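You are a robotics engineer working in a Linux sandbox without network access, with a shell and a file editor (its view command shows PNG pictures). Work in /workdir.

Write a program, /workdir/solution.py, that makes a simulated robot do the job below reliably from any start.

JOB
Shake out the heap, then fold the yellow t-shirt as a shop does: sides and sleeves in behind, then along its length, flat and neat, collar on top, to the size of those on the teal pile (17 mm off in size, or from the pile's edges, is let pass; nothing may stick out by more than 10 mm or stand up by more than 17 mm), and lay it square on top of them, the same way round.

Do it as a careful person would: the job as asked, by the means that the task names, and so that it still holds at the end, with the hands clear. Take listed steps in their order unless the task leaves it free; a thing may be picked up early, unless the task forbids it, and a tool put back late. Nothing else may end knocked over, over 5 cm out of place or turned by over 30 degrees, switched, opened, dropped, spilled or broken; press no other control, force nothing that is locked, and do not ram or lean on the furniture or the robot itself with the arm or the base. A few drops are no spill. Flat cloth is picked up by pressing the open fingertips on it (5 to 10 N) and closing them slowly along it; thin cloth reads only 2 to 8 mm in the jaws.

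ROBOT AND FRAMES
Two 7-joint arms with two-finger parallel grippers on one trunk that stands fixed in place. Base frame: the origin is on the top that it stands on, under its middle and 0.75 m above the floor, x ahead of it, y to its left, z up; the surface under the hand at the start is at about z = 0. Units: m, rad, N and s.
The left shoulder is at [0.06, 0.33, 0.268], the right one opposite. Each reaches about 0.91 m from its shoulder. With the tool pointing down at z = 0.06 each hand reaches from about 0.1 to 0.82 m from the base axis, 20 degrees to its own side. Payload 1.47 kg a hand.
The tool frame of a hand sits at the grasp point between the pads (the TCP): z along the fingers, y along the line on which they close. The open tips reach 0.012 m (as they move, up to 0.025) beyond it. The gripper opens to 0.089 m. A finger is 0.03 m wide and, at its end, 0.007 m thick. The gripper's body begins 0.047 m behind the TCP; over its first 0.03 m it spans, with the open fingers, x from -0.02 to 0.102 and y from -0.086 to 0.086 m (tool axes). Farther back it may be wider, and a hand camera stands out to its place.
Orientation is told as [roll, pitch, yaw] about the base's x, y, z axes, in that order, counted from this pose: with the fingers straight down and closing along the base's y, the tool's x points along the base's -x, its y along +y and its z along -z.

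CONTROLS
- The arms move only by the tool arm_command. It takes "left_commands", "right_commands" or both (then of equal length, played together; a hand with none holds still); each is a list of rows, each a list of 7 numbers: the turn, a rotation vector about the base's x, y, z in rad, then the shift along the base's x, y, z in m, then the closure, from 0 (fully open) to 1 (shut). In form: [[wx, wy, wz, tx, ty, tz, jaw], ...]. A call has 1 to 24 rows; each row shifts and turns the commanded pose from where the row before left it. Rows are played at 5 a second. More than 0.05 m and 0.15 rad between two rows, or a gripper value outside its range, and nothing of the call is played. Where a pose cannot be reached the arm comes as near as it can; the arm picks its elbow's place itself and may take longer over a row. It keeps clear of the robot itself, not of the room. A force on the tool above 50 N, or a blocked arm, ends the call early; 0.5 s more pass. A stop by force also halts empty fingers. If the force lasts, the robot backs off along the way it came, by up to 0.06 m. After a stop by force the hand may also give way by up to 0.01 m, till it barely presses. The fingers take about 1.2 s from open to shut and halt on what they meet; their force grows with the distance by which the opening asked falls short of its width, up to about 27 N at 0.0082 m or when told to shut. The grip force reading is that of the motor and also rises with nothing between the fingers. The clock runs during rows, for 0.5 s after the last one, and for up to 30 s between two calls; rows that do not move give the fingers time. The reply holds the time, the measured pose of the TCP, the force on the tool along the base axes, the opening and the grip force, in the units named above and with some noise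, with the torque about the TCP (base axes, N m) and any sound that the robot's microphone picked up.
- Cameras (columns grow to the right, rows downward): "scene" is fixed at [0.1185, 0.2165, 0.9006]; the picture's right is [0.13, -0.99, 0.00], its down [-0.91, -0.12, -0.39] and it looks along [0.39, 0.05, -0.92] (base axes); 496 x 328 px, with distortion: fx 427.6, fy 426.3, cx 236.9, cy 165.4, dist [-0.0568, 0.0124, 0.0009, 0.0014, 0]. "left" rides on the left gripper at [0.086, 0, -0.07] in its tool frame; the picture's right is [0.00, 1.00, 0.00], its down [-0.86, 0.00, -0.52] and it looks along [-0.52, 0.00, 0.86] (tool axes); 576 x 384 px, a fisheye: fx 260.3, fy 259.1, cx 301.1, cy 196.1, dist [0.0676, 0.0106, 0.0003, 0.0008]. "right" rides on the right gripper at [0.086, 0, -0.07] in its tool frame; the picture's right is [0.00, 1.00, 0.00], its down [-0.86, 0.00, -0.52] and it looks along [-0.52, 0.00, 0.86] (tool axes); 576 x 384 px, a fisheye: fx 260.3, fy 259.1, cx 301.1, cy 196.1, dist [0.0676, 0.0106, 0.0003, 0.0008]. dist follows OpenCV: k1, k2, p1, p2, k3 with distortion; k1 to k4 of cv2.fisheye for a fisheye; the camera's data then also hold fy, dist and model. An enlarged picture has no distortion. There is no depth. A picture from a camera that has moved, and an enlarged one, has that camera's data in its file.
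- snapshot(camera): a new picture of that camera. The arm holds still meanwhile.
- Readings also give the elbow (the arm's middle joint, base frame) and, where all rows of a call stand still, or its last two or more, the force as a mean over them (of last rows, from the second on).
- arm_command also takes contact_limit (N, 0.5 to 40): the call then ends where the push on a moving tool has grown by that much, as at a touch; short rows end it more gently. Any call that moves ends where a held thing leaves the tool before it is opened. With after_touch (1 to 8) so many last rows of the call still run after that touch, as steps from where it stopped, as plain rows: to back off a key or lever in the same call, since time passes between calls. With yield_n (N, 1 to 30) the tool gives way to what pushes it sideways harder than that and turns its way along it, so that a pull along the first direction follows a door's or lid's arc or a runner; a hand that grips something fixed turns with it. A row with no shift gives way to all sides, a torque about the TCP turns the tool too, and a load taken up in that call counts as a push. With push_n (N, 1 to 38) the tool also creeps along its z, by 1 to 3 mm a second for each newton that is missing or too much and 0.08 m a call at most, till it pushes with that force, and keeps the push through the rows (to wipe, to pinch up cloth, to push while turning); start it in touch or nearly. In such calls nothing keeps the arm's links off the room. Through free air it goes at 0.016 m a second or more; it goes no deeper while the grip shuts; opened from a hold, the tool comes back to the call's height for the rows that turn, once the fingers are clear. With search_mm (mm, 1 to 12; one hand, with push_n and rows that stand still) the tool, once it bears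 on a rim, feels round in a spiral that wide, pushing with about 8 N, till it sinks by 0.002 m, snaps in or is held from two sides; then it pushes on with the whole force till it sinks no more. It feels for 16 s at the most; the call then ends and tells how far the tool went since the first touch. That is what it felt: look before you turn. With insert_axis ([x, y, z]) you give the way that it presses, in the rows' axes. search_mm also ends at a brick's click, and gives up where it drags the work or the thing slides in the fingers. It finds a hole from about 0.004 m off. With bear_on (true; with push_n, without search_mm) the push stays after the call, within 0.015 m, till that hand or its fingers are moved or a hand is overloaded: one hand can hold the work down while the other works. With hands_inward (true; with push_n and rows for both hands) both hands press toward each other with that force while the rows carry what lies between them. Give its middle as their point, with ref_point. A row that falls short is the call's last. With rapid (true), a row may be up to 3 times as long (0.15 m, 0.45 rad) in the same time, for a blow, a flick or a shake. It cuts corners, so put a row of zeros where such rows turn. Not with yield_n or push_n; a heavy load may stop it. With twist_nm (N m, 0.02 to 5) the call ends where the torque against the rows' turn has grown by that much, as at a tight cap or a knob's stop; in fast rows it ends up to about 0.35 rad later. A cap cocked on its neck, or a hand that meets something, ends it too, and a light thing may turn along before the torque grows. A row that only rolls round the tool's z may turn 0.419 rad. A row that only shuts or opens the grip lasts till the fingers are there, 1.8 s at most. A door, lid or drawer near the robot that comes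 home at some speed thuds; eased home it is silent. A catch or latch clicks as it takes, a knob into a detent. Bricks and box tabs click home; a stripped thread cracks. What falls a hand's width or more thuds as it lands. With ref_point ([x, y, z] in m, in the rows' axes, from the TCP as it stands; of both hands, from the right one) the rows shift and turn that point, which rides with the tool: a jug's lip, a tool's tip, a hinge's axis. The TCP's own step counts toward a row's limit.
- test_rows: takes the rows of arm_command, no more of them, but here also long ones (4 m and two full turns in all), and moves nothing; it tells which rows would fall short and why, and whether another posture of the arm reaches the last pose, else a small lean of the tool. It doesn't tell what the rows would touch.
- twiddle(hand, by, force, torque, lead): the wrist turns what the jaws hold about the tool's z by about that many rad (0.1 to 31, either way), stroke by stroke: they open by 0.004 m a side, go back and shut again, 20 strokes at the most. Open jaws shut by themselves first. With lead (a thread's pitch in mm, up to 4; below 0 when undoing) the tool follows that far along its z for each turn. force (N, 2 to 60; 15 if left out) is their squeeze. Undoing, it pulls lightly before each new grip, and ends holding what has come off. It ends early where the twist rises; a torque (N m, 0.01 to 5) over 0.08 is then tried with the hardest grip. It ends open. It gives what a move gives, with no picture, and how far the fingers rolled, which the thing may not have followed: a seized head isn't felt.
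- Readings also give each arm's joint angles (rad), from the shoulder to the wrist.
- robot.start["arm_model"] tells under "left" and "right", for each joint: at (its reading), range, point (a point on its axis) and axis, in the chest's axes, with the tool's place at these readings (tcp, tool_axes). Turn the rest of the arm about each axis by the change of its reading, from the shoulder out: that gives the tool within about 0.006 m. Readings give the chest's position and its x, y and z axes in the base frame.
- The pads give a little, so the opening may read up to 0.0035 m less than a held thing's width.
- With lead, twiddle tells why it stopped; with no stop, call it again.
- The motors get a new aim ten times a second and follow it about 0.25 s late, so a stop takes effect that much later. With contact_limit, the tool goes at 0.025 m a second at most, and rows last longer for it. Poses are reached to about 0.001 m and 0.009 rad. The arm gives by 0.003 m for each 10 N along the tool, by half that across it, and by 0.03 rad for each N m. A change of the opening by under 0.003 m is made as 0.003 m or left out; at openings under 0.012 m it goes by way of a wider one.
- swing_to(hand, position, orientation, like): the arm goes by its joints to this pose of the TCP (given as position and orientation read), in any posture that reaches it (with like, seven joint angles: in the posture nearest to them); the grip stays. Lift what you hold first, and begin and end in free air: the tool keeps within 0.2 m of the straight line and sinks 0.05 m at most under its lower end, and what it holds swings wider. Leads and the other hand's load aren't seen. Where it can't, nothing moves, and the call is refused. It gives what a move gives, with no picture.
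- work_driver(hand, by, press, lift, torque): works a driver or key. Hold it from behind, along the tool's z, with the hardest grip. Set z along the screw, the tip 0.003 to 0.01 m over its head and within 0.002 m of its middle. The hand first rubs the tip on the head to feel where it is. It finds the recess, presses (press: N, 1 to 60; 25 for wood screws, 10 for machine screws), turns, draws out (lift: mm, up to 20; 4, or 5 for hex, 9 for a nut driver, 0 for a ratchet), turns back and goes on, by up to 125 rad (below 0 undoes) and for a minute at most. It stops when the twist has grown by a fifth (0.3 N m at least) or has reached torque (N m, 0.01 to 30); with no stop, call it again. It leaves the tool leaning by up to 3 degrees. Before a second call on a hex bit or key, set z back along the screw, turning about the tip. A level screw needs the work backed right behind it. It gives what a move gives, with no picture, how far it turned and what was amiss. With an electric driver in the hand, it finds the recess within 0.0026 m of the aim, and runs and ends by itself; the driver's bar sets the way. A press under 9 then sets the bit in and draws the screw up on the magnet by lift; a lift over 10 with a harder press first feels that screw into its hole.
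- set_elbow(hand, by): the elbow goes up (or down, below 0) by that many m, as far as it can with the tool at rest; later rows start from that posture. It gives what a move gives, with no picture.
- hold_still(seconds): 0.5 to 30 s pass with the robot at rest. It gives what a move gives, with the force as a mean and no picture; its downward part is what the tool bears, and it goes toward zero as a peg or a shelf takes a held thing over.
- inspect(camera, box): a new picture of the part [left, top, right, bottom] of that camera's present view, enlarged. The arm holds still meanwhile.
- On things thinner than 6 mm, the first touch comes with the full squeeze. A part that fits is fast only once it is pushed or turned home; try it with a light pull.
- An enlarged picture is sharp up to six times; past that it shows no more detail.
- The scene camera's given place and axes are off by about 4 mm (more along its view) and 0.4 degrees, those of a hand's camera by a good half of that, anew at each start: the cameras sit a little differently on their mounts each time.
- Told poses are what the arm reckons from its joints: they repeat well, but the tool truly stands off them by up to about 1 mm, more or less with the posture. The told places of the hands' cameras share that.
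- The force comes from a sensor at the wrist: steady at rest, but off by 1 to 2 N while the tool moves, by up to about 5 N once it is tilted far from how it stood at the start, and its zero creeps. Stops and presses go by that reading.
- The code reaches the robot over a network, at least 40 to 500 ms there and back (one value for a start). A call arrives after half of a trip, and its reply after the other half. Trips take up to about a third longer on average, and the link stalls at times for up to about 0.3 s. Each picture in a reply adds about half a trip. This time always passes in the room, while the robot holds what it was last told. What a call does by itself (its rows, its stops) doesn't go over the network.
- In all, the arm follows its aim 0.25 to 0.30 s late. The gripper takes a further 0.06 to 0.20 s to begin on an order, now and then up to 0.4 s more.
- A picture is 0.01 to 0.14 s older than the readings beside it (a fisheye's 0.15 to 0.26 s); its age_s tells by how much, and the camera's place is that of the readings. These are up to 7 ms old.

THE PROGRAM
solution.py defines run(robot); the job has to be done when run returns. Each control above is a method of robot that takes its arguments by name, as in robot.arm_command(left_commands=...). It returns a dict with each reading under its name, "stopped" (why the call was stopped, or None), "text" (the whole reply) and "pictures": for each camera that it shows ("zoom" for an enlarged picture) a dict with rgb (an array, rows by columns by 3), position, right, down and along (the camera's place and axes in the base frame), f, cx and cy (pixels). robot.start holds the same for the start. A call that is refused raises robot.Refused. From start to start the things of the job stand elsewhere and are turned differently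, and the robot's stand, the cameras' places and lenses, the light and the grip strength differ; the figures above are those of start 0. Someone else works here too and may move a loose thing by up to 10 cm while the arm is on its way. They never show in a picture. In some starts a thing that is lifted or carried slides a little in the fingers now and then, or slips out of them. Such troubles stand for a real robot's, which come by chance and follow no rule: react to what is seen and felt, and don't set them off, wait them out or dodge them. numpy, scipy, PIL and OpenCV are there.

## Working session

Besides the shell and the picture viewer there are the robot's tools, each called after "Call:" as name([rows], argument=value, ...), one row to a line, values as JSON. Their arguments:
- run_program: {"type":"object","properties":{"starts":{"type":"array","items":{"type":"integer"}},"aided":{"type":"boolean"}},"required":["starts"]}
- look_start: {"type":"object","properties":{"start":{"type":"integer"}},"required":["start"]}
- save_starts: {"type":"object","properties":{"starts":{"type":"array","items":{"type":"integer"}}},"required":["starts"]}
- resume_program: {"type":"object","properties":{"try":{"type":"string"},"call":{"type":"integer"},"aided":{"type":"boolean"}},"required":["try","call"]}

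Start 0 reads:
time: 0.0
left_position: [0.3505, 0.4932, 0.2934]
left_orientation: [-0.003, -0.002, 0.007]
left_force: [0.0, 0.0, 0.0]
left_torque: [0.0, 0.0, 0.0]
left_finger_gap: 0.0888
left_grasp_force: 0.1
left_joint angles: [-0.934, -0.532, 0.335, 2.316, 0.176, 1.337, 2.464]
left_elbow: [0.0112, 0.2351, 0.546]
right_position: [0.4625, -0.0001, 0.3096]
right_orientation: [0.0, 0.002, 0.0]
right_force: [0.0, 0.0, 0.0]
right_torque: [0.0, 0.0, 0.0]
right_finger_gap: 0.0888
right_grasp_force: 0.2
right_joint angles: [0.506, 0.145, 0.197, 1.635, -0.028, 1.367, -2.435]
right_elbow: [0.1371, -0.2761, 0.551]
chest position: [0.0001, 0.0001, 0.2679]
chest axes: [[1.0, 0.0, 0.0], [0.0, 1.0, 0.0], [0.0, 0.0, 1.0]]
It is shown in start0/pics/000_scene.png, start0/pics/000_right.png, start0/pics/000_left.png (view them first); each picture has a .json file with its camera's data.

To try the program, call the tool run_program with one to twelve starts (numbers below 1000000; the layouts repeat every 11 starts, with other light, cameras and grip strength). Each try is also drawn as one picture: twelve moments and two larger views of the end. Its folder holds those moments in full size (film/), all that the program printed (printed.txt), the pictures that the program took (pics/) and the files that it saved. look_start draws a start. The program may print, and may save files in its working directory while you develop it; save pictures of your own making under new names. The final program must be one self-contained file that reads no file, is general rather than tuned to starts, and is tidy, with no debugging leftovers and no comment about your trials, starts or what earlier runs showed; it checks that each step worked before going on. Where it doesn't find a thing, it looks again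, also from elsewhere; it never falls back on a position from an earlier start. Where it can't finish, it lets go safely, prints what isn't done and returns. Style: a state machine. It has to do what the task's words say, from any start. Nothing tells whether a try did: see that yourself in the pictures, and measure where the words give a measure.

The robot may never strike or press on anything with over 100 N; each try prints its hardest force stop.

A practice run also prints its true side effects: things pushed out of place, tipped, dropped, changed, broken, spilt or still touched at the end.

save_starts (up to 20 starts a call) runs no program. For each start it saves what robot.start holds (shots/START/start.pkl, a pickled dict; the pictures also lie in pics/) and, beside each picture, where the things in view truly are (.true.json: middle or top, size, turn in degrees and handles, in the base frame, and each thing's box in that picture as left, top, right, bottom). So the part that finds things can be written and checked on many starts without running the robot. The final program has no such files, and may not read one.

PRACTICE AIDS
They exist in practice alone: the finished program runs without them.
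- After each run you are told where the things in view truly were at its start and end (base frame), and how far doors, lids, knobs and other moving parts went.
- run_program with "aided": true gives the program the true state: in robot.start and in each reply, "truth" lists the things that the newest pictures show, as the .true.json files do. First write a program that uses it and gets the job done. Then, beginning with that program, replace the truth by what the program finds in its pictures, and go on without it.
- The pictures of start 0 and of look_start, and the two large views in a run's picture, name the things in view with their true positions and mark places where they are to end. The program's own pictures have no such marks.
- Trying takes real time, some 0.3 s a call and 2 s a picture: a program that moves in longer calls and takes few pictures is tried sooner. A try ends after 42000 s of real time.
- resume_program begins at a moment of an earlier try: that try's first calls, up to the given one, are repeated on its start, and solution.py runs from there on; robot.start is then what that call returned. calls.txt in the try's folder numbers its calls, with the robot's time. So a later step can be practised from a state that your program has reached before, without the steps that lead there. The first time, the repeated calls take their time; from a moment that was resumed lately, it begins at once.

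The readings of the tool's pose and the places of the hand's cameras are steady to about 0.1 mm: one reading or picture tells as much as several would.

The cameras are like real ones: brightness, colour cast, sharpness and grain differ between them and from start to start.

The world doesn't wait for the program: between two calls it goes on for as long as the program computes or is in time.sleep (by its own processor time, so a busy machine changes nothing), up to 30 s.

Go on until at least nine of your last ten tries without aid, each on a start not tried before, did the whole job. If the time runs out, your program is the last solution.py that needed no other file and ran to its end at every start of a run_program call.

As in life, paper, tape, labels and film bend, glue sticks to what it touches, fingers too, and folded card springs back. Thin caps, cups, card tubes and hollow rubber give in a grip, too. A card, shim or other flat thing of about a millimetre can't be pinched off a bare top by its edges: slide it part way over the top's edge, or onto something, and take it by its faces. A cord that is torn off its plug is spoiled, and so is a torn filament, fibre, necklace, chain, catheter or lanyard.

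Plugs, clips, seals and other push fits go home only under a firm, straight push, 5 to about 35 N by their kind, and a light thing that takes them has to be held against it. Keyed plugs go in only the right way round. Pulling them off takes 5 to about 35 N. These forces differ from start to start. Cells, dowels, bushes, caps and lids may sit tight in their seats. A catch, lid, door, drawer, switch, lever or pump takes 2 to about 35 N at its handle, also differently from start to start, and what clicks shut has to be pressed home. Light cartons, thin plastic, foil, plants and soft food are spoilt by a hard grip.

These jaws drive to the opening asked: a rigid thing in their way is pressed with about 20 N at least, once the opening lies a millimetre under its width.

```bash
cd /workdir; ls -laR . | head -50; cat start0/pics/*.json; nproc; free -g; python3 -c "import cv2, scipy, numpy; print(cv2.__version__, scipy.__version__, numpy.__version__)"; python3 --version
```

```text
.:
total 16
drwxr-xr-x  4 agent agent 4096 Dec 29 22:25 .
drwxr-xr-x 22 root  root  4096 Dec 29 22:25 ..
drwxr-xr-x  2 agent agent 4096 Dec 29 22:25 pics
drwxr-xr-x  3 agent agent 4096 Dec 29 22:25 start0

./pics:
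total 8
drwxr-xr-x 2 agent agent 4096 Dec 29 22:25 .
drwxr-xr-x 4 agent agent 4096 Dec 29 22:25 ..

./start0:
total 12
drwxr-xr-x 3 agent agent 4096 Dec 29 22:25 .
drwxr-xr-x 4 agent agent 4096 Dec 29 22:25 ..
drwxr-xr-x 2 agent agent 4096 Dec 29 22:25 pics

./start0/pics:
total 840
drwxr-xr-x 2 agent agent   4096 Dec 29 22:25 .
drwxr-xr-x 3 agent agent   4096 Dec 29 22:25 ..
-rw-r--r-- 1 agent agent    268 Jan  1  1970 000_left.json
-rw-r--r-- 1 agent agent 277801 Jan  1  1970 000_left.png
-rw-r--r-- 1 agent agent    270 Jan  1  1970 000_right.json
-rw-r--r-- 1 agent agent 319934 Jan  1  1970 000_right.png
-rw-r--r-- 1 agent agent    273 Jan  1  1970 000_scene.json
-rw-r--r-- 1 agent agent 233995 Jan  1  1970 000_scene.png
{"position": [0.2649, 0.4918, 0.364], "right": [-0.0075, 1.0, -0.001], "down": [0.8555, 0.0069, 0.5178], "along": [0.5178, 0.003, -0.8555], "f": 260.3, "cx": 301.1, "cy": 196.1, "fy": 259.1, "dist": [0.0676, 0.0106, 0.0003, 0.0008], "model": "fisheye", "age_s": 0.235}{"position": [0.3767, -0.0009, 0.3806], "right": [-0.0002, 1.0, 0.0016], "down": [0.857, -0.0006, 0.5153], "along": [0.5153, 0.0015, -0.857], "f": 260.3, "cx": 301.1, "cy": 196.1, "fy": 259.1, "dist": [0.0676, 0.0106, 0.0003, 0.0008], "model": "fisheye", "age_s": 0.231}{"position": [0.1185, 0.2165, 0.9006], "right": [0.1348, -0.9909, 0.0], "down": [-0.9116, -0.124, -0.3918], "along": [0.3883, 0.0528, -0.92], "f": 427.6, "cx": 236.9, "cy": 165.4, "fy": 426.3, "dist": [-0.0568, 0.0124, 0.0009, 0.0014, 0], "model": "radial", "age_s": 0.081}2
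               total        used        free      shared  buff/cache   available
Mem:               3           0           3           0           0           3
Swap:              0           0           0
4.12.0 1.16.1 2.3.5
Python 3.13.15
```

View /workdir/start0/pics/000_scene.png

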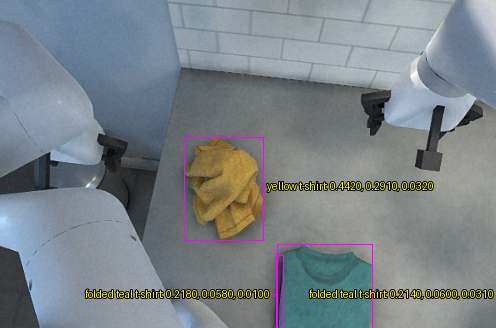

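View /workdir/start0/pics/000_right.png

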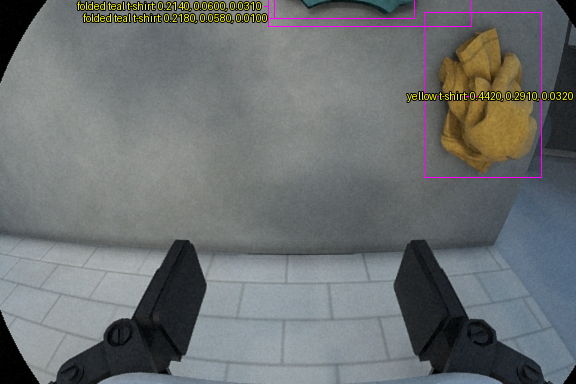

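View /workdir/start0/pics/000_left.png

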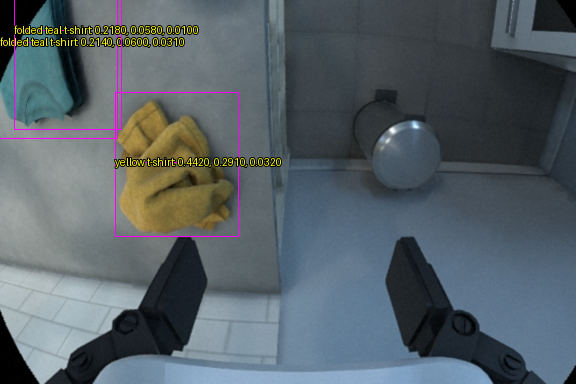

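Call:
save_starts(starts=[0,1,2,3,4,5,6,7,8,9,10,11,12,13,14,15,16,17,18,19])

```text
shots/0: start.pkl, pics/000_scene.true.json, pics/000_right.true.json, pics/000_left.true.json
shots/1: start.pkl, pics/000_scene.true.json, pics/000_right.true.json, pics/000_left.true.json
shots/2: start.pkl, pics/000_scene.true.json, pics/000_right.true.json, pics/000_left.true.json
shots/3: start.pkl, pics/000_scene.true.json, pics/000_right.true.json, pics/000_left.true.json
shots/4: start.pkl, pics/000_scene.true.json, pics/000_right.true.json, pics/000_left.true.json
shots/5: start.pkl, pics/000_scene.true.json, pics/000_right.true.json, pics/000_left.true.json
shots/6: start.pkl, pics/000_scene.true.json, pics/000_right.true.json, pics/000_left.true.json
shots/7: start.pkl, pics/000_scene.true.json, pics/000_right.true.json, pics/000_left.true.json
shots/8: start.pkl, pics/000_scene.true.json, pics/000_right.true.json, pics/000_left.true.json
shots/9: start.pkl, pics/000_scene.true.json, pics/000_right.true.json, pics/000_left.true.json
shots/10: start.pkl, pics/000_scene.true.json, pics/000_right.true.json, pics/000_left.true.json
shots/11: start.pkl, pics/000_scene.true.json, pics/000_right.true.json, pics/000_left.true.json
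shots/12: start.pkl, pics/000_scene.true.json, pics/000_right.true.json, pics/000_left.true.json
shots/13: start.pkl, pics/000_scene.true.json, pics/000_right.true.json, pics/000_left.true.json
shots/14: start.pkl, pics/000_scene.true.json, pics/000_right.true.json, pics/000_left.true.json
shots/15: start.pkl, pics/000_scene.true.json, pics/000_right.true.json, pics/000_left.true.json
shots/16: start.pkl, pics/000_scene.true.json, pics/000_right.true.json, pics/000_left.true.json
shots/17: start.pkl, pics/000_scene.true.json, pics/000_right.true.json, pics/000_left.true.json
shots/18: start.pkl, pics/000_scene.true.json, pics/000_right.true.json, pics/000_left.true.json
shots/19: start.pkl, pics/000_scene.true.json, pics/000_right.true.json, pics/000_left.true.json
```

Call:
look_start(start=1)

```text
time: 0.0
left_position: [0.4157, 0.487, 0.2769]
left_orientation: [-0.003, 0.0, -0.002]
left_force: [0.0, 0.0, 0.0]
left_torque: [0.0, 0.0, 0.0]
left_finger_gap: 0.0888
left_grasp_force: 0.0
left_joint angles: [-1.182, -0.389, 0.66, 2.197, 0.248, 1.269, 2.503]
left_elbow: [0.062, 0.2511, 0.5549]
right_position: [0.3901, 0.0325, 0.3163]
right_orientation: [0.0, 0.0, 0.002]
right_force: [0.0, 0.0, 0.0]
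right_torque: [0.0, 0.0, 0.0]
right_finger_gap: 0.0888
right_grasp_force: 0.0
right_joint angles: [0.754, 0.037, 0.079, 1.745, -0.003, 1.36, -2.309]
right_elbow: [0.1029, -0.2839, 0.5589]
chest position: [0.0, -0.0001, 0.268]
chest axes: [[1.0, 0.0004, 0.0], [-0.0004, 1.0, 0.0], [0.0, 0.0, 1.0]]
pictures: runs/002_start1/pics/000_scene.png, runs/002_start1/pics/000_right.png, runs/002_start1/pics/000_left.png
```

```bash
cd /workdir; ls . shots/0 shots/0/pics runs runs/*; cat shots/0/pics/*.true.json; python3 -c "
import pickle
d=pickle.load(open('shots/0/start.pkl','rb'))
for k,v in d.items():
    if k=='pictures':
        for c,p in v.items(): print(c,{kk:(vv.shape if kk=='rgb' else vv) for kk,vv in p.items()})
    else: print(k,':',v)
"
```

```text
.:
pics
runs
shots
start0

runs:
002_start1

runs/002_start1:
pics

shots/0:
pics
start.pkl

shots/0/pics:
000_left.json
000_left.png
000_left.true.json
000_right.json
000_right.png
000_right.true.json
000_scene.json
000_scene.png
000_scene.true.json
{"time_s": 0.0, "things": [{"name": "yellow t-shirt", "centre": [0.442, 0.291, 0.032], "corners": [[0.315, 0.281, 0.008], [0.371, 0.21, 0.002], [0.558, 0.33, 0.003], [0.521, 0.373, 0.004]], "top_z": 0.111, "own_corners": [[0.461, 0.368, 0.001], [0.447, 0.297, 0.001], [0.333, 0.273, 0.001], [0.532, 0.321, 0.001]], "lies_open": 0.21, "neck": [0.396, 0.218, 0.005], "box": [115, 92, 238, 236]}, {"name": "folded teal t-shirt", "centre": [0.214, 0.06, 0.031], "size": [0.189, 0.229, 0.021], "yaw": -91.0, "tilt": 0, "foot_top_z": [0.021, 0.042], "box": [-23, -54, 117, 138]}, {"name": "folded teal t-shirt", "centre": [0.218, 0.058, 0.01], "size": [0.189, 0.229, 0.021], "yaw": -91.0, "tilt": 0, "foot_top_z": [-0.002, 0.022], "box": [14, -45, 121, 129]}]}{"time_s": 0.0, "things": [{"name":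 "yellow t-shirt", "centre": [0.442, 0.291, 0.032], "corners": [[0.315, 0.281, 0.008], [0.371, 0.21, 0.002], [0.558, 0.33, 0.003], [0.521, 0.373, 0.004]], "top_z": 0.111, "own_corners": [[0.461, 0.368, 0.001], [0.447, 0.297, 0.001], [0.333, 0.273, 0.001], [0.532, 0.321, 0.001]], "lies_open": 0.21, "neck": [0.396, 0.218, 0.005], "box": [424, 12, 541, 177]}, {"name": "folded teal t-shirt", "centre": [0.214, 0.06, 0.031], "size": [0.189, 0.229, 0.021], "yaw": -91.0, "tilt": 0, "foot_top_z": [0.021, 0.042], "box": [268, -129, 471, 26]}, {"name": "folded teal t-shirt", "centre": [0.218, 0.058, 0.01], "size": [0.189, 0.229, 0.021], "yaw": -91.0, "tilt": 0, "foot_top_z": [-0.002, 0.022], "box": [274, -10, 414, 18]}]}{"time_s": 0.0, "things": [{"name": "yellow t-shirt", "centre": [0.442, 0.291, 0.032], "corners": [[0.315, 0.281, 0.008], [0.371, 0.21, 0.002], [0.558, 0.33, 0.003], [0.521, 0.373, 0.004]], "top_z": 0.111, "own_corners": [[0.461, 0.368, 0.001], [0.447, 0.297, 0.001], [0.333, 0.273, 0.001], [0.532, 0.321, 0.001]], "lies_open": 0.21, "neck": [0.396, 0.218, 0.005], "box": [184, 137, 263, 240]}, {"name": "folded teal t-shirt", "centre": [0.214, 0.06, 0.031], "size": [0.189, 0.229, 0.021], "yaw": -91.0, "tilt": 0, "foot_top_z": [0.021, 0.042], "box": [277, 244, 372, 339]}, {"name": "folded teal t-shirt", "centre": [0.218, 0.058, 0.01], "size": [0.189, 0.229, 0.021], "yaw": -91.0, "tilt": 0, "foot_top_z": [-0.002, 0.022], "box": [276, 255, 283, 339]}]}stopped : None
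text : time: 0.0
left_position: [0.3505, 0.4932, 0.2934]
left_orientation: [-0.003, -0.002, 0.007]
left_force: [0.0, 0.0, 0.0]
left_torque: [0.0, 0.0, 0.0]
left_finger_gap: 0.0888
left_grasp_force: 0.1
left_joint angles: [-0.934, -0.532, 0.335, 2.316, 0.176, 1.337, 2.464]
left_elbow: [0.0112, 0.2351, 0.546]
right_position: [0.4625, -0.0001, 0.3096]
right_orientation: [0.0, 0.002, 0.0]
right_force: [0.0, 0.0, 0.0]
right_torque: [0.0, 0.0, 0.0]
right_finger_gap: 0.0888
right_grasp_force: 0.2
right_joint angles: [0.506, 0.145, 0.197, 1.635, -0.028, 1.367, -2.435]
right_elbow: [0.1371, -0.2761, 0.551]
chest position: [0.0001, 0.0001, 0.2679]
chest axes: [[1.0, 0.0, 0.0], [0.0, 1.0, 0.0], [0.0, 0.0, 1.0]]
time : 0.0
left_position : [0.3505, 0.4932, 0.2934]
left_orientation : [-0.003, -0.002, 0.007]
left_force : [0.0, 0.0, 0.0]
left_torque : [0.0, 0.0, 0.0]
left_finger_gap : 0.0888
left_grasp_force : 0.1
left_joint angles : [-0.934, -0.532, 0.335, 2.316, 0.176, 1.337, 2.464]
left_elbow : [0.0112, 0.2351, 0.546]
right_position : [0.4625, -0.0001, 0.3096]
right_orientation : [0.0, 0.002, 0.0]
right_force : [0.0, 0.0, 0.0]
right_torque : [0.0, 0.0, 0.0]
right_finger_gap : 0.0888
right_grasp_force : 0.2
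right_joint angles : [0.506, 0.145, 0.197, 1.635, -0.028, 1.367, -2.435]
right_elbow : [0.1371, -0.2761, 0.551]
chest position : [0.0001, 0.0001, 0.2679]
chest axes : [[1.0, 0.0, 0.0], [0.0, 1.0, 0.0], [0.0, 0.0, 1.0]]
scene {'position': array([0.1185, 0.2165, 0.9006]), 'right': array([ 0.1348, -0.9909,  0.    ]), 'down': array([-0.9116, -0.124 , -0.3918]), 'along': array([ 0.3883,  0.0528, -0.92  ]), 'f': 427.6, 'cx': 236.9, 'cy': 165.4, 'fy': 426.3, 'dist': array([-0.0568,  0.0124,  0.0009,  0.0014,  0.    ]), 'model': 'radial', 'age_s': 0.081, 'rgb': (328, 496, 3)}
right {'position': array([ 0.3767, -0.0009,  0.3806]), 'right': array([-2.0e-04,  1.0e+00,  1.6e-03]), 'down': array([ 8.570e-01, -6.000e-04,  5.153e-01]), 'along': array([ 0.5153,  0.0015, -0.857 ]), 'f': 260.3, 'cx': 301.1, 'cy': 196.1, 'fy': 259.1, 'dist': array([0.0676, 0.0106, 0.0003, 0.0008]), 'model': 'fisheye', 'age_s': 0.231, 'rgb': (384, 576, 3)}
left {'position': array([0.2649, 0.4918, 0.364 ]), 'right': array([-0.0075,  1.    , -0.001 ]), 'down': array([0.8555, 0.0069, 0.5178]), 'along': array([ 0.5178,  0.003 , -0.8555]), 'f': 260.3, 'cx': 301.1, 'cy': 196.1, 'fy': 259.1, 'dist': array([0.0676, 0.0106, 0.0003, 0.0008]), 'model': 'fisheye', 'age_s': 0.235, 'rgb': (384, 576, 3)}
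arm_model : {'left': {'at': [-0.93358, -0.53233, 0.33423, 2.31658, 0.17558, 1.3364, 2.4651], 'range': [[-3.05433, 3.05433], [-2.02458, 2.05949], [-3.05433, 3.05433], [-0.05236, 3.15905], [-3.05433, 3.05433], [-1.65806, 3.10669], [-3.05433, 3.05433]], 'point': [[0.06, 0.33, 0.0], [0.06, 0.33, 0.0], [-0.0285, 0.2105, 0.2525], [0.0108, 0.2346, 0.2777], [0.2913, 0.4457, 0.2723], [0.2913, 0.4457, 0.2723], [0.3504, 0.4935, 0.1753]], 'axis': [[0.0, 0.0, -1.0], [-0.8037, 0.595, 0.0], [0.302, 0.408, -0.8616], [-0.591, 0.7893, 0.1665], [-0.7544, -0.6139, 0.2324], [-0.6319, 0.7751, -0.0034], [-0.002, 0.0028, 1.0]], 'slides': [False, False, False, False, False, False, False], 'tcp': [0.3507, 0.4931, 0.0255], 'tool_axes': [[-1.0, -0.0075, -0.002], [-0.0075, 1.0, -0.0028], [0.002, -0.0028, -1.0]]}, 'right': {'at': [0.50597, 0.14469, 0.1967, 1.63468, -0.02827, 1.36607, -2.43508], 'range': [[-3.05433, 3.05433], [-2.02458, 2.05949], [-3.05433, 3.05433], [-0.05236, 3.15905], [-3.05433, 3.05433], [-1.65806, 3.10669], [-3.05433, 3.05433]], 'point': [[0.06, -0.33, 0.0], [0.06, -0.33, 0.0], [0.0969, -0.3095, 0.29], [0.1365, -0.2759, 0.2826], [0.405, -0.0496, 0.2885], [0.405, -0.0496, 0.2885], [0.4627, -0.0003, 0.1914]], 'axis': [[0.0, 0.0, 1.0], [-0.4847, 0.8747, 0.0], [0.1261, 0.0699, 0.9896], [-0.6446, 0.764, 0.0282], [0.7445, 0.6356, -0.2042], [-0.6492, 0.7606, 0.0005], [-0.001, -0.0002, -1.0]], 'slides': [False, False, False, False, False, False, False], 'tcp': [0.4626, -0.0003, 0.0416], 'tool_axes': [[-1.0, -0.0001, 0.001], [-0.0001, 1.0, -0.0002], [-0.001, -0.0002, -1.0]]}}
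```

```bash
cd /workdir; mkdir -p dev view; cat > dev/mont.py <<'E'
import sys,cv2,numpy as np
def mont(files,out,cols=4,w=480,labels=None):
    ims=[]
    for i,f in enumerate(files):
        im=cv2.imread(f) if isinstance(f,str) else f
        h=int(im.shape[0]*w/im.shape[1]); im=cv2.resize(im,(w,h),interpolation=cv2.INTER_AREA if w<im.shape[1] else cv2.INTER_CUBIC)
        lab=labels[i] if labels else (f[-28:] if isinstance(f,str) else str(i))
        cv2.putText(im,lab,(3,14),0,0.45,(0,0,255),1)
        ims.append(im)
    H=max(i.shape[0] for i in ims)
    ims=[np.pad(i,((0,H-i.shape[0]),(0,0),(0,0))) for i in ims]
    while len(ims)%cols: ims.append(ims[0]*0)
    cv2.imwrite(out,np.vstack([np.hstack(ims[i:i+cols]) for i in range(0,len(ims),cols)]))
if __name__=='__main__':
    mont(sys.argv[4:],sys.argv[1],int(sys.argv[2]),int(sys.argv[3]))
E
python3 dev/mont.py view/a.png 4 480 $(for i in 0 1 2 3 4 5 6 7 8 9 10 11; do echo shots/$i/pics/000_scene.png; done)
python3 dev/mont.py view/b.png 4 480 $(for i in 0 1 2 3 4 5 6 7 8 9 10 11; do echo shots/$i/pics/000_right.png; done)
python3 - <<'E'
import json,pickle
for i in range(20):
    d=pickle.load(open(f'shots/{i}/start.pkl','rb'))
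    seen={}
    for c in ['scene','right','left']:
        t=json.load(open(f'shots/{i}/pics/000_{c}.true.json'))
        if i==0 and c=='scene': print(t)
        for o in (t if isinstance(t,list) else t.get('things',[])):
            o=dict(o); o.pop('box',None); seen[json.dumps(o)]=1
    print(i,d['pictures']['scene']['position'],d['pictures']['scene']['along'])
    for s in seen: print('   ',s)
E
```

```text
{'time_s': 0.0, 'things': [{'name': 'yellow t-shirt', 'centre': [0.442, 0.291, 0.032], 'corners': [[0.315, 0.281, 0.008], [0.371, 0.21, 0.002], [0.558, 0.33, 0.003], [0.521, 0.373, 0.004]], 'top_z': 0.111, 'own_corners': [[0.461, 0.368, 0.001], [0.447, 0.297, 0.001], [0.333, 0.273, 0.001], [0.532, 0.321, 0.001]], 'lies_open': 0.21, 'neck': [0.396, 0.218, 0.005], 'box': [184, 137, 263, 240]}, {'name': 'folded teal t-shirt', 'centre': [0.214, 0.06, 0.031], 'size': [0.189, 0.229, 0.021], 'yaw': -91.0, 'tilt': 0, 'foot_top_z': [0.021, 0.042], 'box': [277, 244, 372, 339]}, {'name': 'folded teal t-shirt', 'centre': [0.218, 0.058, 0.01], 'size': [0.189, 0.229, 0.021], 'yaw': -91.0, 'tilt': 0, 'foot_top_z': [-0.002, 0.022], 'box': [276, 255, 283, 339]}]}
0 [0.1185 0.2165 0.9006] [ 0.3883  0.0528 -0.92  ]
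    {"name": "yellow t-shirt", "centre": [0.442, 0.291, 0.032], "corners": [[0.315, 0.281, 0.008], [0.371, 0.21, 0.002], [0.558, 0.33, 0.003], [0.521, 0.373, 0.004]], "top_z": 0.111, "own_corners": [[0.461, 0.368, 0.001], [0.447, 0.297, 0.001], [0.333, 0.273, 0.001], [0.532, 0.321, 0.001]], "lies_open": 0.21, "neck": [0.396, 0.218, 0.005]}
    {"name": "folded teal t-shirt", "centre": [0.214, 0.06, 0.031], "size": [0.189, 0.229, 0.021], "yaw": -91.0, "tilt": 0, "foot_top_z": [0.021, 0.042]}
    {"name": "folded teal t-shirt", "centre": [0.218, 0.058, 0.01], "size": [0.189, 0.229, 0.021], "yaw": -91.0, "tilt": 0, "foot_top_z": [-0.002, 0.022]}
1 [0.1404 0.1018 0.8494] [ 0.384   0.2313 -0.8939]
    {"name": "yellow t-shirt", "centre": [0.497, 0.276, 0.032], "corners": [[0.381, 0.225, 0.008], [0.456, 0.176, 0.002], [0.595, 0.35, 0.004], [0.545, 0.379, 0.004]], "top_z": 0.111, "own_corners": [[0.49, 0.355, 0.001], [0.501, 0.283, 0.001], [0.4, 0.224, 0.001], [0.573, 0.334, 0.001]], "lies_open": 0.21, "neck": [0.477, 0.192, 0.005]}
    {"name": "folded teal t-shirt", "centre": [0.2, 0.134, 0.031], "size": [0.189, 0.229, 0.021], "yaw": -78.0, "tilt": 0, "foot_top_z": [0.021, 0.042]}
    {"name": "folded teal t-shirt", "centre": [0.206, 0.139, 0.01], "size": [0.189, 0.229, 0.021], "yaw": -78.0, "tilt": 0, "foot_top_z": [-0.002, 0.022]}
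2 [0.286  0.2484 0.8729] [ 0.1433  0.0105 -0.9896]
    {"name": "yellow t-shirt", "centre": [0.495, 0.302, 0.032], "corners": [[0.37, 0.274, 0.008], [0.435, 0.211, 0.002], [0.604, 0.356, 0.003], [0.561, 0.393, 0.004]], "top_z": 0.111, "own_corners": [[0.503, 0.381, 0.001], [0.499, 0.308, 0.001], [0.389, 0.269, 0.001], [0.579, 0.343, 0.001]], "lies_open": 0.21, "neck": [0.459, 0.223, 0.005]}
    {"name": "folded teal t-shirt", "centre": [0.206, 0.067, 0.031], "size": [0.189, 0.229, 0.021], "yaw": -76.0, "tilt": 0, "foot_top_z": [0.021, 0.042]}
    {"name": "folded teal t-shirt", "centre": [0.212, 0.071, 0.01], "size": [0.189, 0.229, 0.021], "yaw": -76.0, "tilt": 0, "foot_top_z": [-0.002, 0.022]}
3 [0.487  0.259  0.9246] [-1.984e-01 -5.000e-04 -9.801e-01]
    {"name": "yellow t-shirt", "centre": [0.467, 0.27, 0.032], "corners": [[0.375, 0.182, 0.008], [0.463, 0.161, 0.002], [0.533, 0.372, 0.004], [0.477, 0.382, 0.004]], "top_z": 0.111, "own_corners": [[0.433, 0.342, 0.001], [0.468, 0.277, 0.001], [0.393, 0.187, 0.001], [0.518, 0.349, 0.001]], "lies_open": 0.2, "neck": [0.477, 0.183, 0.005]}
    {"name": "letter tray", "centre": [0.625, 0.29, 0.614], "size": [0.27, 0.175, 0.008], "yaw": -90.0, "tilt": 0, "foot_top_z": [0.61, 0.618]}
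    {"name": "folded teal t-shirt", "centre": [0.21, 0.049, 0.031], "size": [0.189, 0.229, 0.021], "yaw": -60.0, "tilt": 0, "foot_top_z": [0.021, 0.042]}
    {"name": "folded teal t-shirt", "centre": [0.214, 0.046, 0.01], "size": [0.189, 0.229, 0.021], "yaw": -60.0, "tilt": 0, "foot_top_z": [-0.002, 0.022]}
4 [0.1182 0.2352 0.8807] [ 0.3954 -0.069  -0.9159]
    {"name": "yellow t-shirt", "centre": [0.501, 0.291, 0.032], "corners": [[0.375, 0.273, 0.008], [0.434, 0.206, 0.002], [0.615, 0.335, 0.003], [0.575, 0.376, 0.004]], "top_z": 0.111, "own_corners": [[0.516, 0.369, 0.001], [0.506, 0.296, 0.001], [0.394, 0.267, 0.001], [0.589, 0.325, 0.001]], "lies_open": 0.21, "neck": [0.459, 0.215, 0.005]}
    {"name": "folded teal t-shirt", "centre": [0.235, 0.075, 0.031], "size": [0.189, 0.229, 0.021], "yaw": -57.0, "tilt": 0, "foot_top_z": [0.021, 0.042]}
    {"name": "folded teal t-shirt", "centre": [0.238, 0.073, 0.01], "size": [0.189, 0.229, 0.021], "yaw": -57.0, "tilt": 0, "foot_top_z": [-0.002, 0.022]}
5 [0.4951 0.4746 0.8955] [-0.174  -0.3266 -0.929 ]
    {"name": "yellow t-shirt", "centre": [0.502, 0.26, 0.032], "corners": [[0.374, 0.26, 0.008], [0.423, 0.185, 0.002], [0.62, 0.288, 0.003], [0.587, 0.334, 0.004]], "top_z": 0.111, "own_corners": [[0.527, 0.335, 0.001], [0.507, 0.265, 0.001], [0.392, 0.251, 0.001], [0.593, 0.282, 0.001]], "lies_open": 0.2, "neck": [0.449, 0.191, 0.005]}
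    {"name": "folded teal t-shirt", "centre": [0.228, 0.081, 0.031], "size": [0.189, 0.229, 0.021], "yaw": -90.0, "tilt": 0, "foot_top_z": [0.021, 0.042]}
    {"name": "folded teal t-shirt", "centre": [0.233, 0.08, 0.01], "size": [0.189, 0.229, 0.021], "yaw": -90.0, "tilt": 0, "foot_top_z": [-0.002, 0.022]}
    {"name": "letter e tile", "centre": [0.575, 0.388, 0.626], "size": [0.018, 0.018, 0.024], "yaw": -90.0, "tilt": 0, "foot_top_z": [0.614, 0.638]}
    {"name": "letter a tile", "centre": [0.575, 0.339, 0.626], "size": [0.018, 0.018, 0.024], "yaw": -90.0, "tilt": 0, "foot_top_z": [0.614, 0.638]}
    {"name": "letter k tile", "centre": [0.625, 0.388, 0.626], "size": [0.018, 0.018, 0.024], "yaw": 90.0, "tilt": 0, "foot_top_z": [0.614, 0.638]}
    {"name": "letter o tile", "centre": [0.625, 0.339, 0.626], "size": [0.018, 0.018, 0.024], "yaw": -90.0, "tilt": 0, "foot_top_z": [0.614, 0.638]}
    {"name": "letter tray", "centre": [0.625, 0.29, 0.614], "size": [0.27, 0.175, 0.008], "yaw": -90.0, "tilt": 0, "foot_top_z": [0.61, 0.618]}
6 [0.4067 0.331  0.9166] [-0.1443 -0.0607 -0.9877]
    {"name": "yellow t-shirt", "centre": [0.441, 0.341, 0.032], "corners": [[0.317, 0.312, 0.008], [0.381, 0.25, 0.002], [0.55, 0.395, 0.003], [0.507, 0.432, 0.004]], "top_z": 0.111, "own_corners": [[0.449, 0.419, 0.001], [0.445, 0.347, 0.001], [0.335, 0.308, 0.001], [0.525, 0.382, 0.001]], "lies_open": 0.21, "neck": [0.405, 0.261, 0.005]}
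    {"name": "folded teal t-shirt", "centre": [0.199, 0.102, 0.031], "size": [0.189, 0.229, 0.021], "yaw": -101.0, "tilt": 0, "foot_top_z": [0.021, 0.042]}
    {"name": "folded teal t-shirt", "centre": [0.203, 0.093, 0.01], "size": [0.189, 0.229, 0.021], "yaw": -101.0, "tilt": 0, "foot_top_z": [-0.002, 0.022]}
    {"name": "cookie stamp block", "centre": [0.575, 0.07, 0.632], "size": [0.22, 0.125, 0.044], "yaw": -90.0, "tilt": 0, "foot_top_z": [0.61, 0.654]}
    {"name": "letter tray", "centre": [0.575, 0.34, 0.614], "size": [0.27, 0.175, 0.008], "yaw": -90.0, "tilt": 0, "foot_top_z": [0.61, 0.618]}
    {"name": "letter v tile", "centre": [0.525, 0.242, 0.626], "size": [0.018, 0.018, 0.024], "yaw": -90.0, "tilt": 0, "foot_top_z": [0.614, 0.638]}
7 [0.4369 0.2756 0.9488] [-0.1025 -0.0274 -0.9944]
    {"name": "yellow t-shirt", "centre": [0.52, 0.322, 0.032], "corners": [[0.409, 0.26, 0.008], [0.489, 0.218, 0.002], [0.609, 0.405, 0.004], [0.557, 0.429, 0.004]], "top_z": 0.111, "own_corners": [[0.505, 0.4, 0.001], [0.522, 0.329, 0.001], [0.428, 0.261, 0.001], [0.589, 0.387, 0.001]], "lies_open": 0.2, "neck": [0.508, 0.236, 0.005]}
    {"name": "cookie stamp block", "centre": [0.625, 0.02, 0.632], "size": [0.22, 0.125, 0.044], "yaw": -90.0, "tilt": 0, "foot_top_z": [0.61, 0.654]}
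    {"name": "folded teal t-shirt", "centre": [0.214, 0.094, 0.031], "size": [0.189, 0.229, 0.021], "yaw": -76.0, "tilt": 0, "foot_top_z": [0.021, 0.042]}
    {"name": "folded teal t-shirt", "centre": [0.219, 0.098, 0.01], "size": [0.189, 0.229, 0.021], "yaw": -76.0, "tilt": 0, "foot_top_z": [-0.002, 0.022]}
    {"name": "letter tray", "centre": [0.625, 0.29, 0.614], "size": [0.27, 0.175, 0.008], "yaw": -90.0, "tilt": 0, "foot_top_z": [0.61, 0.618]}
8 [0.2789 0.2603 0.8682] [ 0.1588 -0.0134 -0.9872]
    {"name": "yellow t-shirt", "centre": [0.46, 0.289, 0.032], "corners": [[0.344, 0.238, 0.008], [0.419, 0.189, 0.002], [0.557, 0.363, 0.003], [0.508, 0.392, 0.004]], "top_z": 0.111, "own_corners": [[0.453, 0.368, 0.001], [0.464, 0.296, 0.001], [0.363, 0.237, 0.001], [0.536, 0.347, 0.001]], "lies_open": 0.21, "neck": [0.44, 0.205, 0.005]}
    {"name": "folded teal t-shirt", "centre": [0.2, 0.062, 0.031], "size": [0.189, 0.229, 0.021], "yaw": -76.0, "tilt": 0, "foot_top_z": [0.021, 0.042]}
    {"name": "folded teal t-shirt", "centre": [0.206, 0.066, 0.01], "size": [0.189, 0.229, 0.021], "yaw": -76.0, "tilt": 0, "foot_top_z": [-0.002, 0.022]}
9 [0.1699 0.1637 0.9136] [ 0.306   0.1425 -0.9413]
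    {"name": "yellow t-shirt", "centre": [0.498, 0.285, 0.032], "corners": [[0.377, 0.245, 0.008], [0.448, 0.189, 0.002], [0.602, 0.349, 0.004], [0.555, 0.382, 0.004]], "top_z": 0.111, "own_corners": [[0.499, 0.364, 0.001], [0.502, 0.291, 0.001], [0.396, 0.242, 0.001], [0.578, 0.334, 0.001]], "lies_open": 0.2, "neck": [0.47, 0.202, 0.005]}
    {"name": "folded teal t-shirt", "centre": [0.229, 0.044, 0.031], "size": [0.189, 0.229, 0.021], "yaw": -79.0, "tilt": 0, "foot_top_z": [0.021, 0.042]}
    {"name": "folded teal t-shirt", "centre": [0.235, 0.049, 0.01], "size": [0.189, 0.229, 0.021], "yaw": -79.0, "tilt": 0, "foot_top_z": [-0.002, 0.022]}
10 [0.2349 0.1664 0.9209] [ 0.2215  0.1211 -0.9676]
    {"name": "yellow t-shirt", "centre": [0.51, 0.271, 0.032], "corners": [[0.39, 0.229, 0.008], [0.461, 0.174, 0.002], [0.613, 0.336, 0.003], [0.566, 0.369, 0.004]], "top_z": 0.111, "own_corners": [[0.51, 0.35, 0.001], [0.514, 0.277, 0.001], [0.409, 0.226, 0.001], [0.59, 0.321, 0.001]], "lies_open": 0.21, "neck": [0.483, 0.188, 0.005]}
    {"name": "folded teal t-shirt", "centre": [0.258, 0.041, 0.031], "size": [0.189, 0.229, 0.021], "yaw": -121.0, "tilt": 0, "foot_top_z": [0.021, 0.042]}
    {"name": "folded teal t-shirt", "centre": [0.258, 0.042, 0.01], "size": [0.189, 0.229, 0.021], "yaw": -121.0, "tilt": 0, "foot_top_z": [-0.002, 0.022]}
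11 [0.2746 0.12   0.8975] [ 0.1467  0.2287 -0.9624]
    {"name": "yellow t-shirt", "centre": [0.442, 0.292, 0.032], "corners": [[0.315, 0.281, 0.008], [0.37, 0.21, 0.002], [0.558, 0.33, 0.003], [0.52, 0.373, 0.004]], "top_z": 0.111, "own_corners": [[0.461, 0.369, 0.001], [0.447, 0.297, 0.001], [0.333, 0.274, 0.001], [0.532, 0.321, 0.001]], "lies_open": 0.21, "neck": [0.395, 0.218, 0.005]}
    {"name": "letter v tile", "centre": [0.575, 0.192, 0.626], "size": [0.018, 0.018, 0.024], "yaw": -90.0, "tilt": 0, "foot_top_z": [0.614, 0.638]}
    {"name": "folded teal t-shirt", "centre": [0.214, 0.06, 0.031], "size": [0.189, 0.229, 0.021], "yaw": -91.0, "tilt": 0, "foot_top_z": [0.021, 0.042]}
    {"name": "folded teal t-shirt", "centre": [0.218, 0.058, 0.01], "size": [0.189, 0.229, 0.021], "yaw": -91.0, "tilt": 0, "foot_top_z": [-0.002, 0.022]}
    {"name": "letter tray", "centre": [0.625, 0.29, 0.614], "size": [0.27, 0.175, 0.008], "yaw": -90.0, "tilt": 0, "foot_top_z": [0.61, 0.618]}
12 [0.3082 0.0873 0.8865] [ 0.0856  0.2907 -0.953 ]
    {"name": "yellow t-shirt", "centre": [0.497, 0.276, 0.032], "corners": [[0.381, 0.225, 0.008], [0.456, 0.176, 0.002], [0.595, 0.35, 0.004], [0.545, 0.379, 0.004]], "top_z": 0.111, "own_corners": [[0.491, 0.355, 0.001], [0.501, 0.283, 0.001], [0.4, 0.224, 0.001], [0.573, 0.333, 0.001]], "lies_open": 0.21, "neck": [0.477, 0.192, 0.005]}
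    {"name": "folded teal t-shirt", "centre": [0.2, 0.133, 0.031], "size": [0.189, 0.229, 0.021], "yaw": -78.0, "tilt": 0, "foot_top_z": [0.021, 0.042]}
    {"name": "folded teal t-shirt", "centre": [0.206, 0.139, 0.01], "size": [0.189, 0.229, 0.021], "yaw": -78.0, "tilt": 0, "foot_top_z": [-0.002, 0.022]}
    {"name": "letter tray", "centre": [0.625, 0.29, 0.614], "size": [0.27, 0.175, 0.008], "yaw": -90.0, "tilt": 0, "foot_top_z": [0.61, 0.618]}
    {"name": "letter e tile", "centre": [0.575, 0.241, 0.626], "size": [0.018, 0.018, 0.024], "yaw": -90.0, "tilt": 0, "foot_top_z": [0.614, 0.638]}
13 [0.0987 0.207  0.8855] [ 0.4175 -0.0477 -0.9074]
    {"name": "yellow t-shirt", "centre": [0.495, 0.302, 0.032], "corners": [[0.371, 0.274, 0.008], [0.435, 0.211, 0.002], [0.604, 0.355, 0.003], [0.561, 0.393, 0.004]], "top_z": 0.111, "own_corners": [[0.503, 0.38, 0.001], [0.499, 0.308, 0.001], [0.389, 0.269, 0.001], [0.58, 0.343, 0.001]], "lies_open": 0.21, "neck": [0.459, 0.223, 0.005]}
    {"name": "folded teal t-shirt", "centre": [0.206, 0.067, 0.031], "size": [0.189, 0.229, 0.021], "yaw": -76.0, "tilt": 0, "foot_top_z": [0.021, 0.042]}
    {"name": "folded teal t-shirt", "centre": [0.212, 0.07, 0.01], "size": [0.189, 0.229, 0.021], "yaw": -76.0, "tilt": 0, "foot_top_z": [-0.002, 0.022]}
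14 [0.4927 0.5064 0.896 ] [-0.1793 -0.3579 -0.9164]
    {"name": "yellow t-shirt", "centre": [0.467, 0.27, 0.032], "corners": [[0.375, 0.182, 0.008], [0.463, 0.161, 0.002], [0.533, 0.373, 0.004], [0.476, 0.382, 0.004]], "top_z": 0.111, "own_corners": [[0.433, 0.342, 0.001], [0.468, 0.277, 0.001], [0.393, 0.187, 0.001], [0.518, 0.349, 0.001]], "lies_open": 0.2, "neck": [0.477, 0.184, 0.005]}
    {"name": "letter v tile", "centre": [0.575, 0.192, 0.626], "size": [0.018, 0.018, 0.024], "yaw": -90.0, "tilt": 0, "foot_top_z": [0.614, 0.638]}
    {"name": "letter e tile", "centre": [0.575, 0.241, 0.626], "size": [0.018, 0.018, 0.024], "yaw": -90.0, "tilt": 0, "foot_top_z": [0.614, 0.638]}
    {"name": "folded teal t-shirt", "centre": [0.21, 0.049, 0.031], "size": [0.189, 0.229, 0.021], "yaw": -60.0, "tilt": 0, "foot_top_z": [0.021, 0.042]}
    {"name": "letter e tile", "centre": [0.575, 0.388, 0.626], "size": [0.018, 0.018, 0.024], "yaw": -90.0, "tilt": 0, "foot_top_z": [0.614, 0.638]}
    {"name": "folded teal t-shirt", "centre": [0.214, 0.046, 0.01], "size": [0.189, 0.229, 0.021], "yaw": -60.0, "tilt": 0, "foot_top_z": [-0.002, 0.022]}
    {"name": "letter m tile", "centre": [0.575, 0.29, 0.626], "size": [0.018, 0.018, 0.024], "yaw": -90.0, "tilt": 0, "foot_top_z": [0.614, 0.638]}
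    {"name": "letter a tile", "centre": [0.575, 0.339, 0.626], "size": [0.018, 0.018, 0.024], "yaw": -90.0, "tilt": 0, "foot_top_z": [0.614, 0.638]}
    {"name": "letter k tile", "centre": [0.625, 0.388, 0.626], "size": [0.018, 0.018, 0.024], "yaw": 90.0, "tilt": 0, "foot_top_z": [0.614, 0.638]}
    {"name": "letter tray", "centre": [0.625, 0.29, 0.614], "size": [0.27, 0.175, 0.008], "yaw": -90.0, "tilt": 0, "foot_top_z": [0.61, 0.618]}
15 [0.4948 0.2571 0.9309] [-0.1872  0.0021 -0.9823]
    {"name": "yellow t-shirt", "centre": [0.501, 0.291, 0.032], "corners": [[0.375, 0.274, 0.008], [0.434, 0.206, 0.002], [0.615, 0.336, 0.003], [0.575, 0.376, 0.004]], "top_z": 0.111, "own_corners": [[0.516, 0.369, 0.001], [0.506, 0.297, 0.001], [0.393, 0.267, 0.001], [0.589, 0.325, 0.001]], "lies_open": 0.21, "neck": [0.459, 0.215, 0.005]}
    {"name": "folded teal t-shirt", "centre": [0.234, 0.075, 0.031], "size": [0.189, 0.229, 0.021], "yaw": -56.0, "tilt": 0, "foot_top_z": [0.021, 0.042]}
    {"name": "folded teal t-shirt", "centre": [0.238, 0.073, 0.01], "size": [0.189, 0.229, 0.021], "yaw": -56.0, "tilt": 0, "foot_top_z": [-0.002, 0.022]}
16 [0.4752 0.5041 0.8384] [-0.1583 -0.387  -0.9084]
    {"name": "yellow t-shirt", "centre": [0.502, 0.26, 0.032], "corners": [[0.374, 0.26, 0.008], [0.423, 0.185, 0.002], [0.62, 0.288, 0.003], [0.587, 0.334, 0.004]], "top_z": 0.111, "own_corners": [[0.527, 0.335, 0.001], [0.507, 0.265, 0.001], [0.392, 0.251, 0.001], [0.593, 0.282, 0.001]], "lies_open": 0.2, "neck": [0.449, 0.191, 0.005]}
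    {"name": "folded teal t-shirt", "centre": [0.228, 0.081, 0.031], "size": [0.189, 0.229, 0.021], "yaw": -90.0, "tilt": 0, "foot_top_z": [0.021, 0.042]}
    {"name": "folded teal t-shirt", "centre": [0.233, 0.08, 0.01], "size": [0.189, 0.229, 0.021], "yaw": -90.0, "tilt": 0, "foot_top_z": [-0.002, 0.022]}
    {"name": "letter e tile", "centre": [0.575, 0.388, 0.626], "size": [0.018, 0.018, 0.024], "yaw": -90.0, "tilt": 0, "foot_top_z": [0.614, 0.638]}
    {"name": "letter a tile", "centre": [0.575, 0.339, 0.626], "size": [0.018, 0.018, 0.024], "yaw": -90.0, "tilt": 0, "foot_top_z": [0.614, 0.638]}
    {"name": "letter m tile", "centre": [0.575, 0.29, 0.626], "size": [0.018, 0.018, 0.024], "yaw": -90.0, "tilt": 0, "foot_top_z": [0.614, 0.638]}
    {"name": "letter tray", "centre": [0.625, 0.29, 0.614], "size": [0.27, 0.175, 0.008], "yaw": -90.0, "tilt": 0, "foot_top_z": [0.61, 0.618]}
17 [0.4197 0.4359 0.9306] [-0.136  -0.2222 -0.9655]
    {"name": "yellow t-shirt", "centre": [0.441, 0.341, 0.032], "corners": [[0.317, 0.312, 0.008], [0.381, 0.25, 0.002], [0.55, 0.395, 0.003], [0.507, 0.432, 0.004]], "top_z": 0.111, "own_corners": [[0.449, 0.419, 0.001], [0.445, 0.347, 0.001], [0.335, 0.308, 0.001], [0.525, 0.382, 0.001]], "lies_open": 0.21, "neck": [0.405, 0.261, 0.005]}
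    {"name": "letter a tile", "centre": [0.525, 0.389, 0.626], "size": [0.018, 0.018, 0.024], "yaw": -90.0, "tilt": 0, "foot_top_z": [0.614, 0.638]}
    {"name": "folded teal t-shirt", "centre": [0.199, 0.102, 0.031], "size": [0.189, 0.229, 0.021], "yaw": -101.0, "tilt": 0, "foot_top_z": [0.021, 0.042]}
    {"name": "cookie stamp block", "centre": [0.575, 0.07, 0.632], "size": [0.22, 0.125, 0.044], "yaw": -90.0, "tilt": 0, "foot_top_z": [0.61, 0.654]}
    {"name": "letter m tile", "centre": [0.525, 0.34, 0.626], "size": [0.018, 0.018, 0.024], "yaw": -90.0, "tilt": 0, "foot_top_z": [0.614, 0.638]}
    {"name": "letter o tile", "centre": [0.575, 0.389, 0.626], "size": [0.018, 0.018, 0.024], "yaw": -90.0, "tilt": 0, "foot_top_z": [0.614, 0.638]}
    {"name": "folded teal t-shirt", "centre": [0.203, 0.093, 0.01], "size": [0.189, 0.229, 0.021], "yaw": -101.0, "tilt": 0, "foot_top_z": [-0.002, 0.022]}
    {"name": "letter tray", "centre": [0.575, 0.34, 0.614], "size": [0.27, 0.175, 0.008], "yaw": -90.0, "tilt": 0, "foot_top_z": [0.61, 0.618]}
    {"name": "letter i tile", "centre": [0.575, 0.34, 0.626], "size": [0.018, 0.018, 0.024], "yaw": -90.0, "tilt": 0, "foot_top_z": [0.614, 0.638]}
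    {"name": "letter e tile", "centre": [0.525, 0.291, 0.626], "size": [0.018, 0.018, 0.024], "yaw": -90.0, "tilt": 0, "foot_top_z": [0.614, 0.638]}
    {"name": "letter v tile", "centre": [0.525, 0.242, 0.626], "size": [0.018, 0.018, 0.024], "yaw": -90.0, "tilt": 0, "foot_top_z": [0.614, 0.638]}
18 [0.1948 0.213  0.8648] [ 0.2974  0.0695 -0.9522]
    {"name": "yellow t-shirt", "centre": [0.52, 0.322, 0.032], "corners": [[0.409, 0.26, 0.008], [0.489, 0.218, 0.002], [0.609, 0.405, 0.004], [0.557, 0.429, 0.004]], "top_z": 0.111, "own_corners": [[0.505, 0.4, 0.001], [0.522, 0.329, 0.001], [0.428, 0.261, 0.001], [0.589, 0.387, 0.001]], "lies_open": 0.2, "neck": [0.508, 0.236, 0.005]}
    {"name": "folded teal t-shirt", "centre": [0.214, 0.094, 0.031], "size": [0.189, 0.229, 0.021], "yaw": -76.0, "tilt": 0, "foot_top_z": [0.021, 0.042]}
    {"name": "folded teal t-shirt", "centre": [0.219, 0.098, 0.01], "size": [0.189, 0.229, 0.021], "yaw": -76.0, "tilt": 0, "foot_top_z": [-0.002, 0.022]}
19 [0.1212 0.1719 0.8224] [ 0.4414  0.0471 -0.8961]
    {"name": "yellow t-shirt", "centre": [0.46, 0.289, 0.032], "corners": [[0.344, 0.238, 0.008], [0.419, 0.189, 0.002], [0.558, 0.363, 0.003], [0.508, 0.392, 0.004]], "top_z": 0.111, "own_corners": [[0.453, 0.368, 0.001], [0.464, 0.296, 0.001], [0.363, 0.237, 0.001], [0.536, 0.346, 0.001]], "lies_open": 0.21, "neck": [0.44, 0.205, 0.005]}
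    {"name": "folded teal t-shirt", "centre": [0.2, 0.062, 0.031], "size": [0.189, 0.229, 0.021], "yaw": -76.0, "tilt": 0, "foot_top_z": [0.021, 0.042]}
    {"name": "folded teal t-shirt", "centre": [0.206, 0.066, 0.01], "size": [0.189, 0.229, 0.021], "yaw": -76.0, "tilt": 0, "foot_top_z": [-0.002, 0.022]}
```

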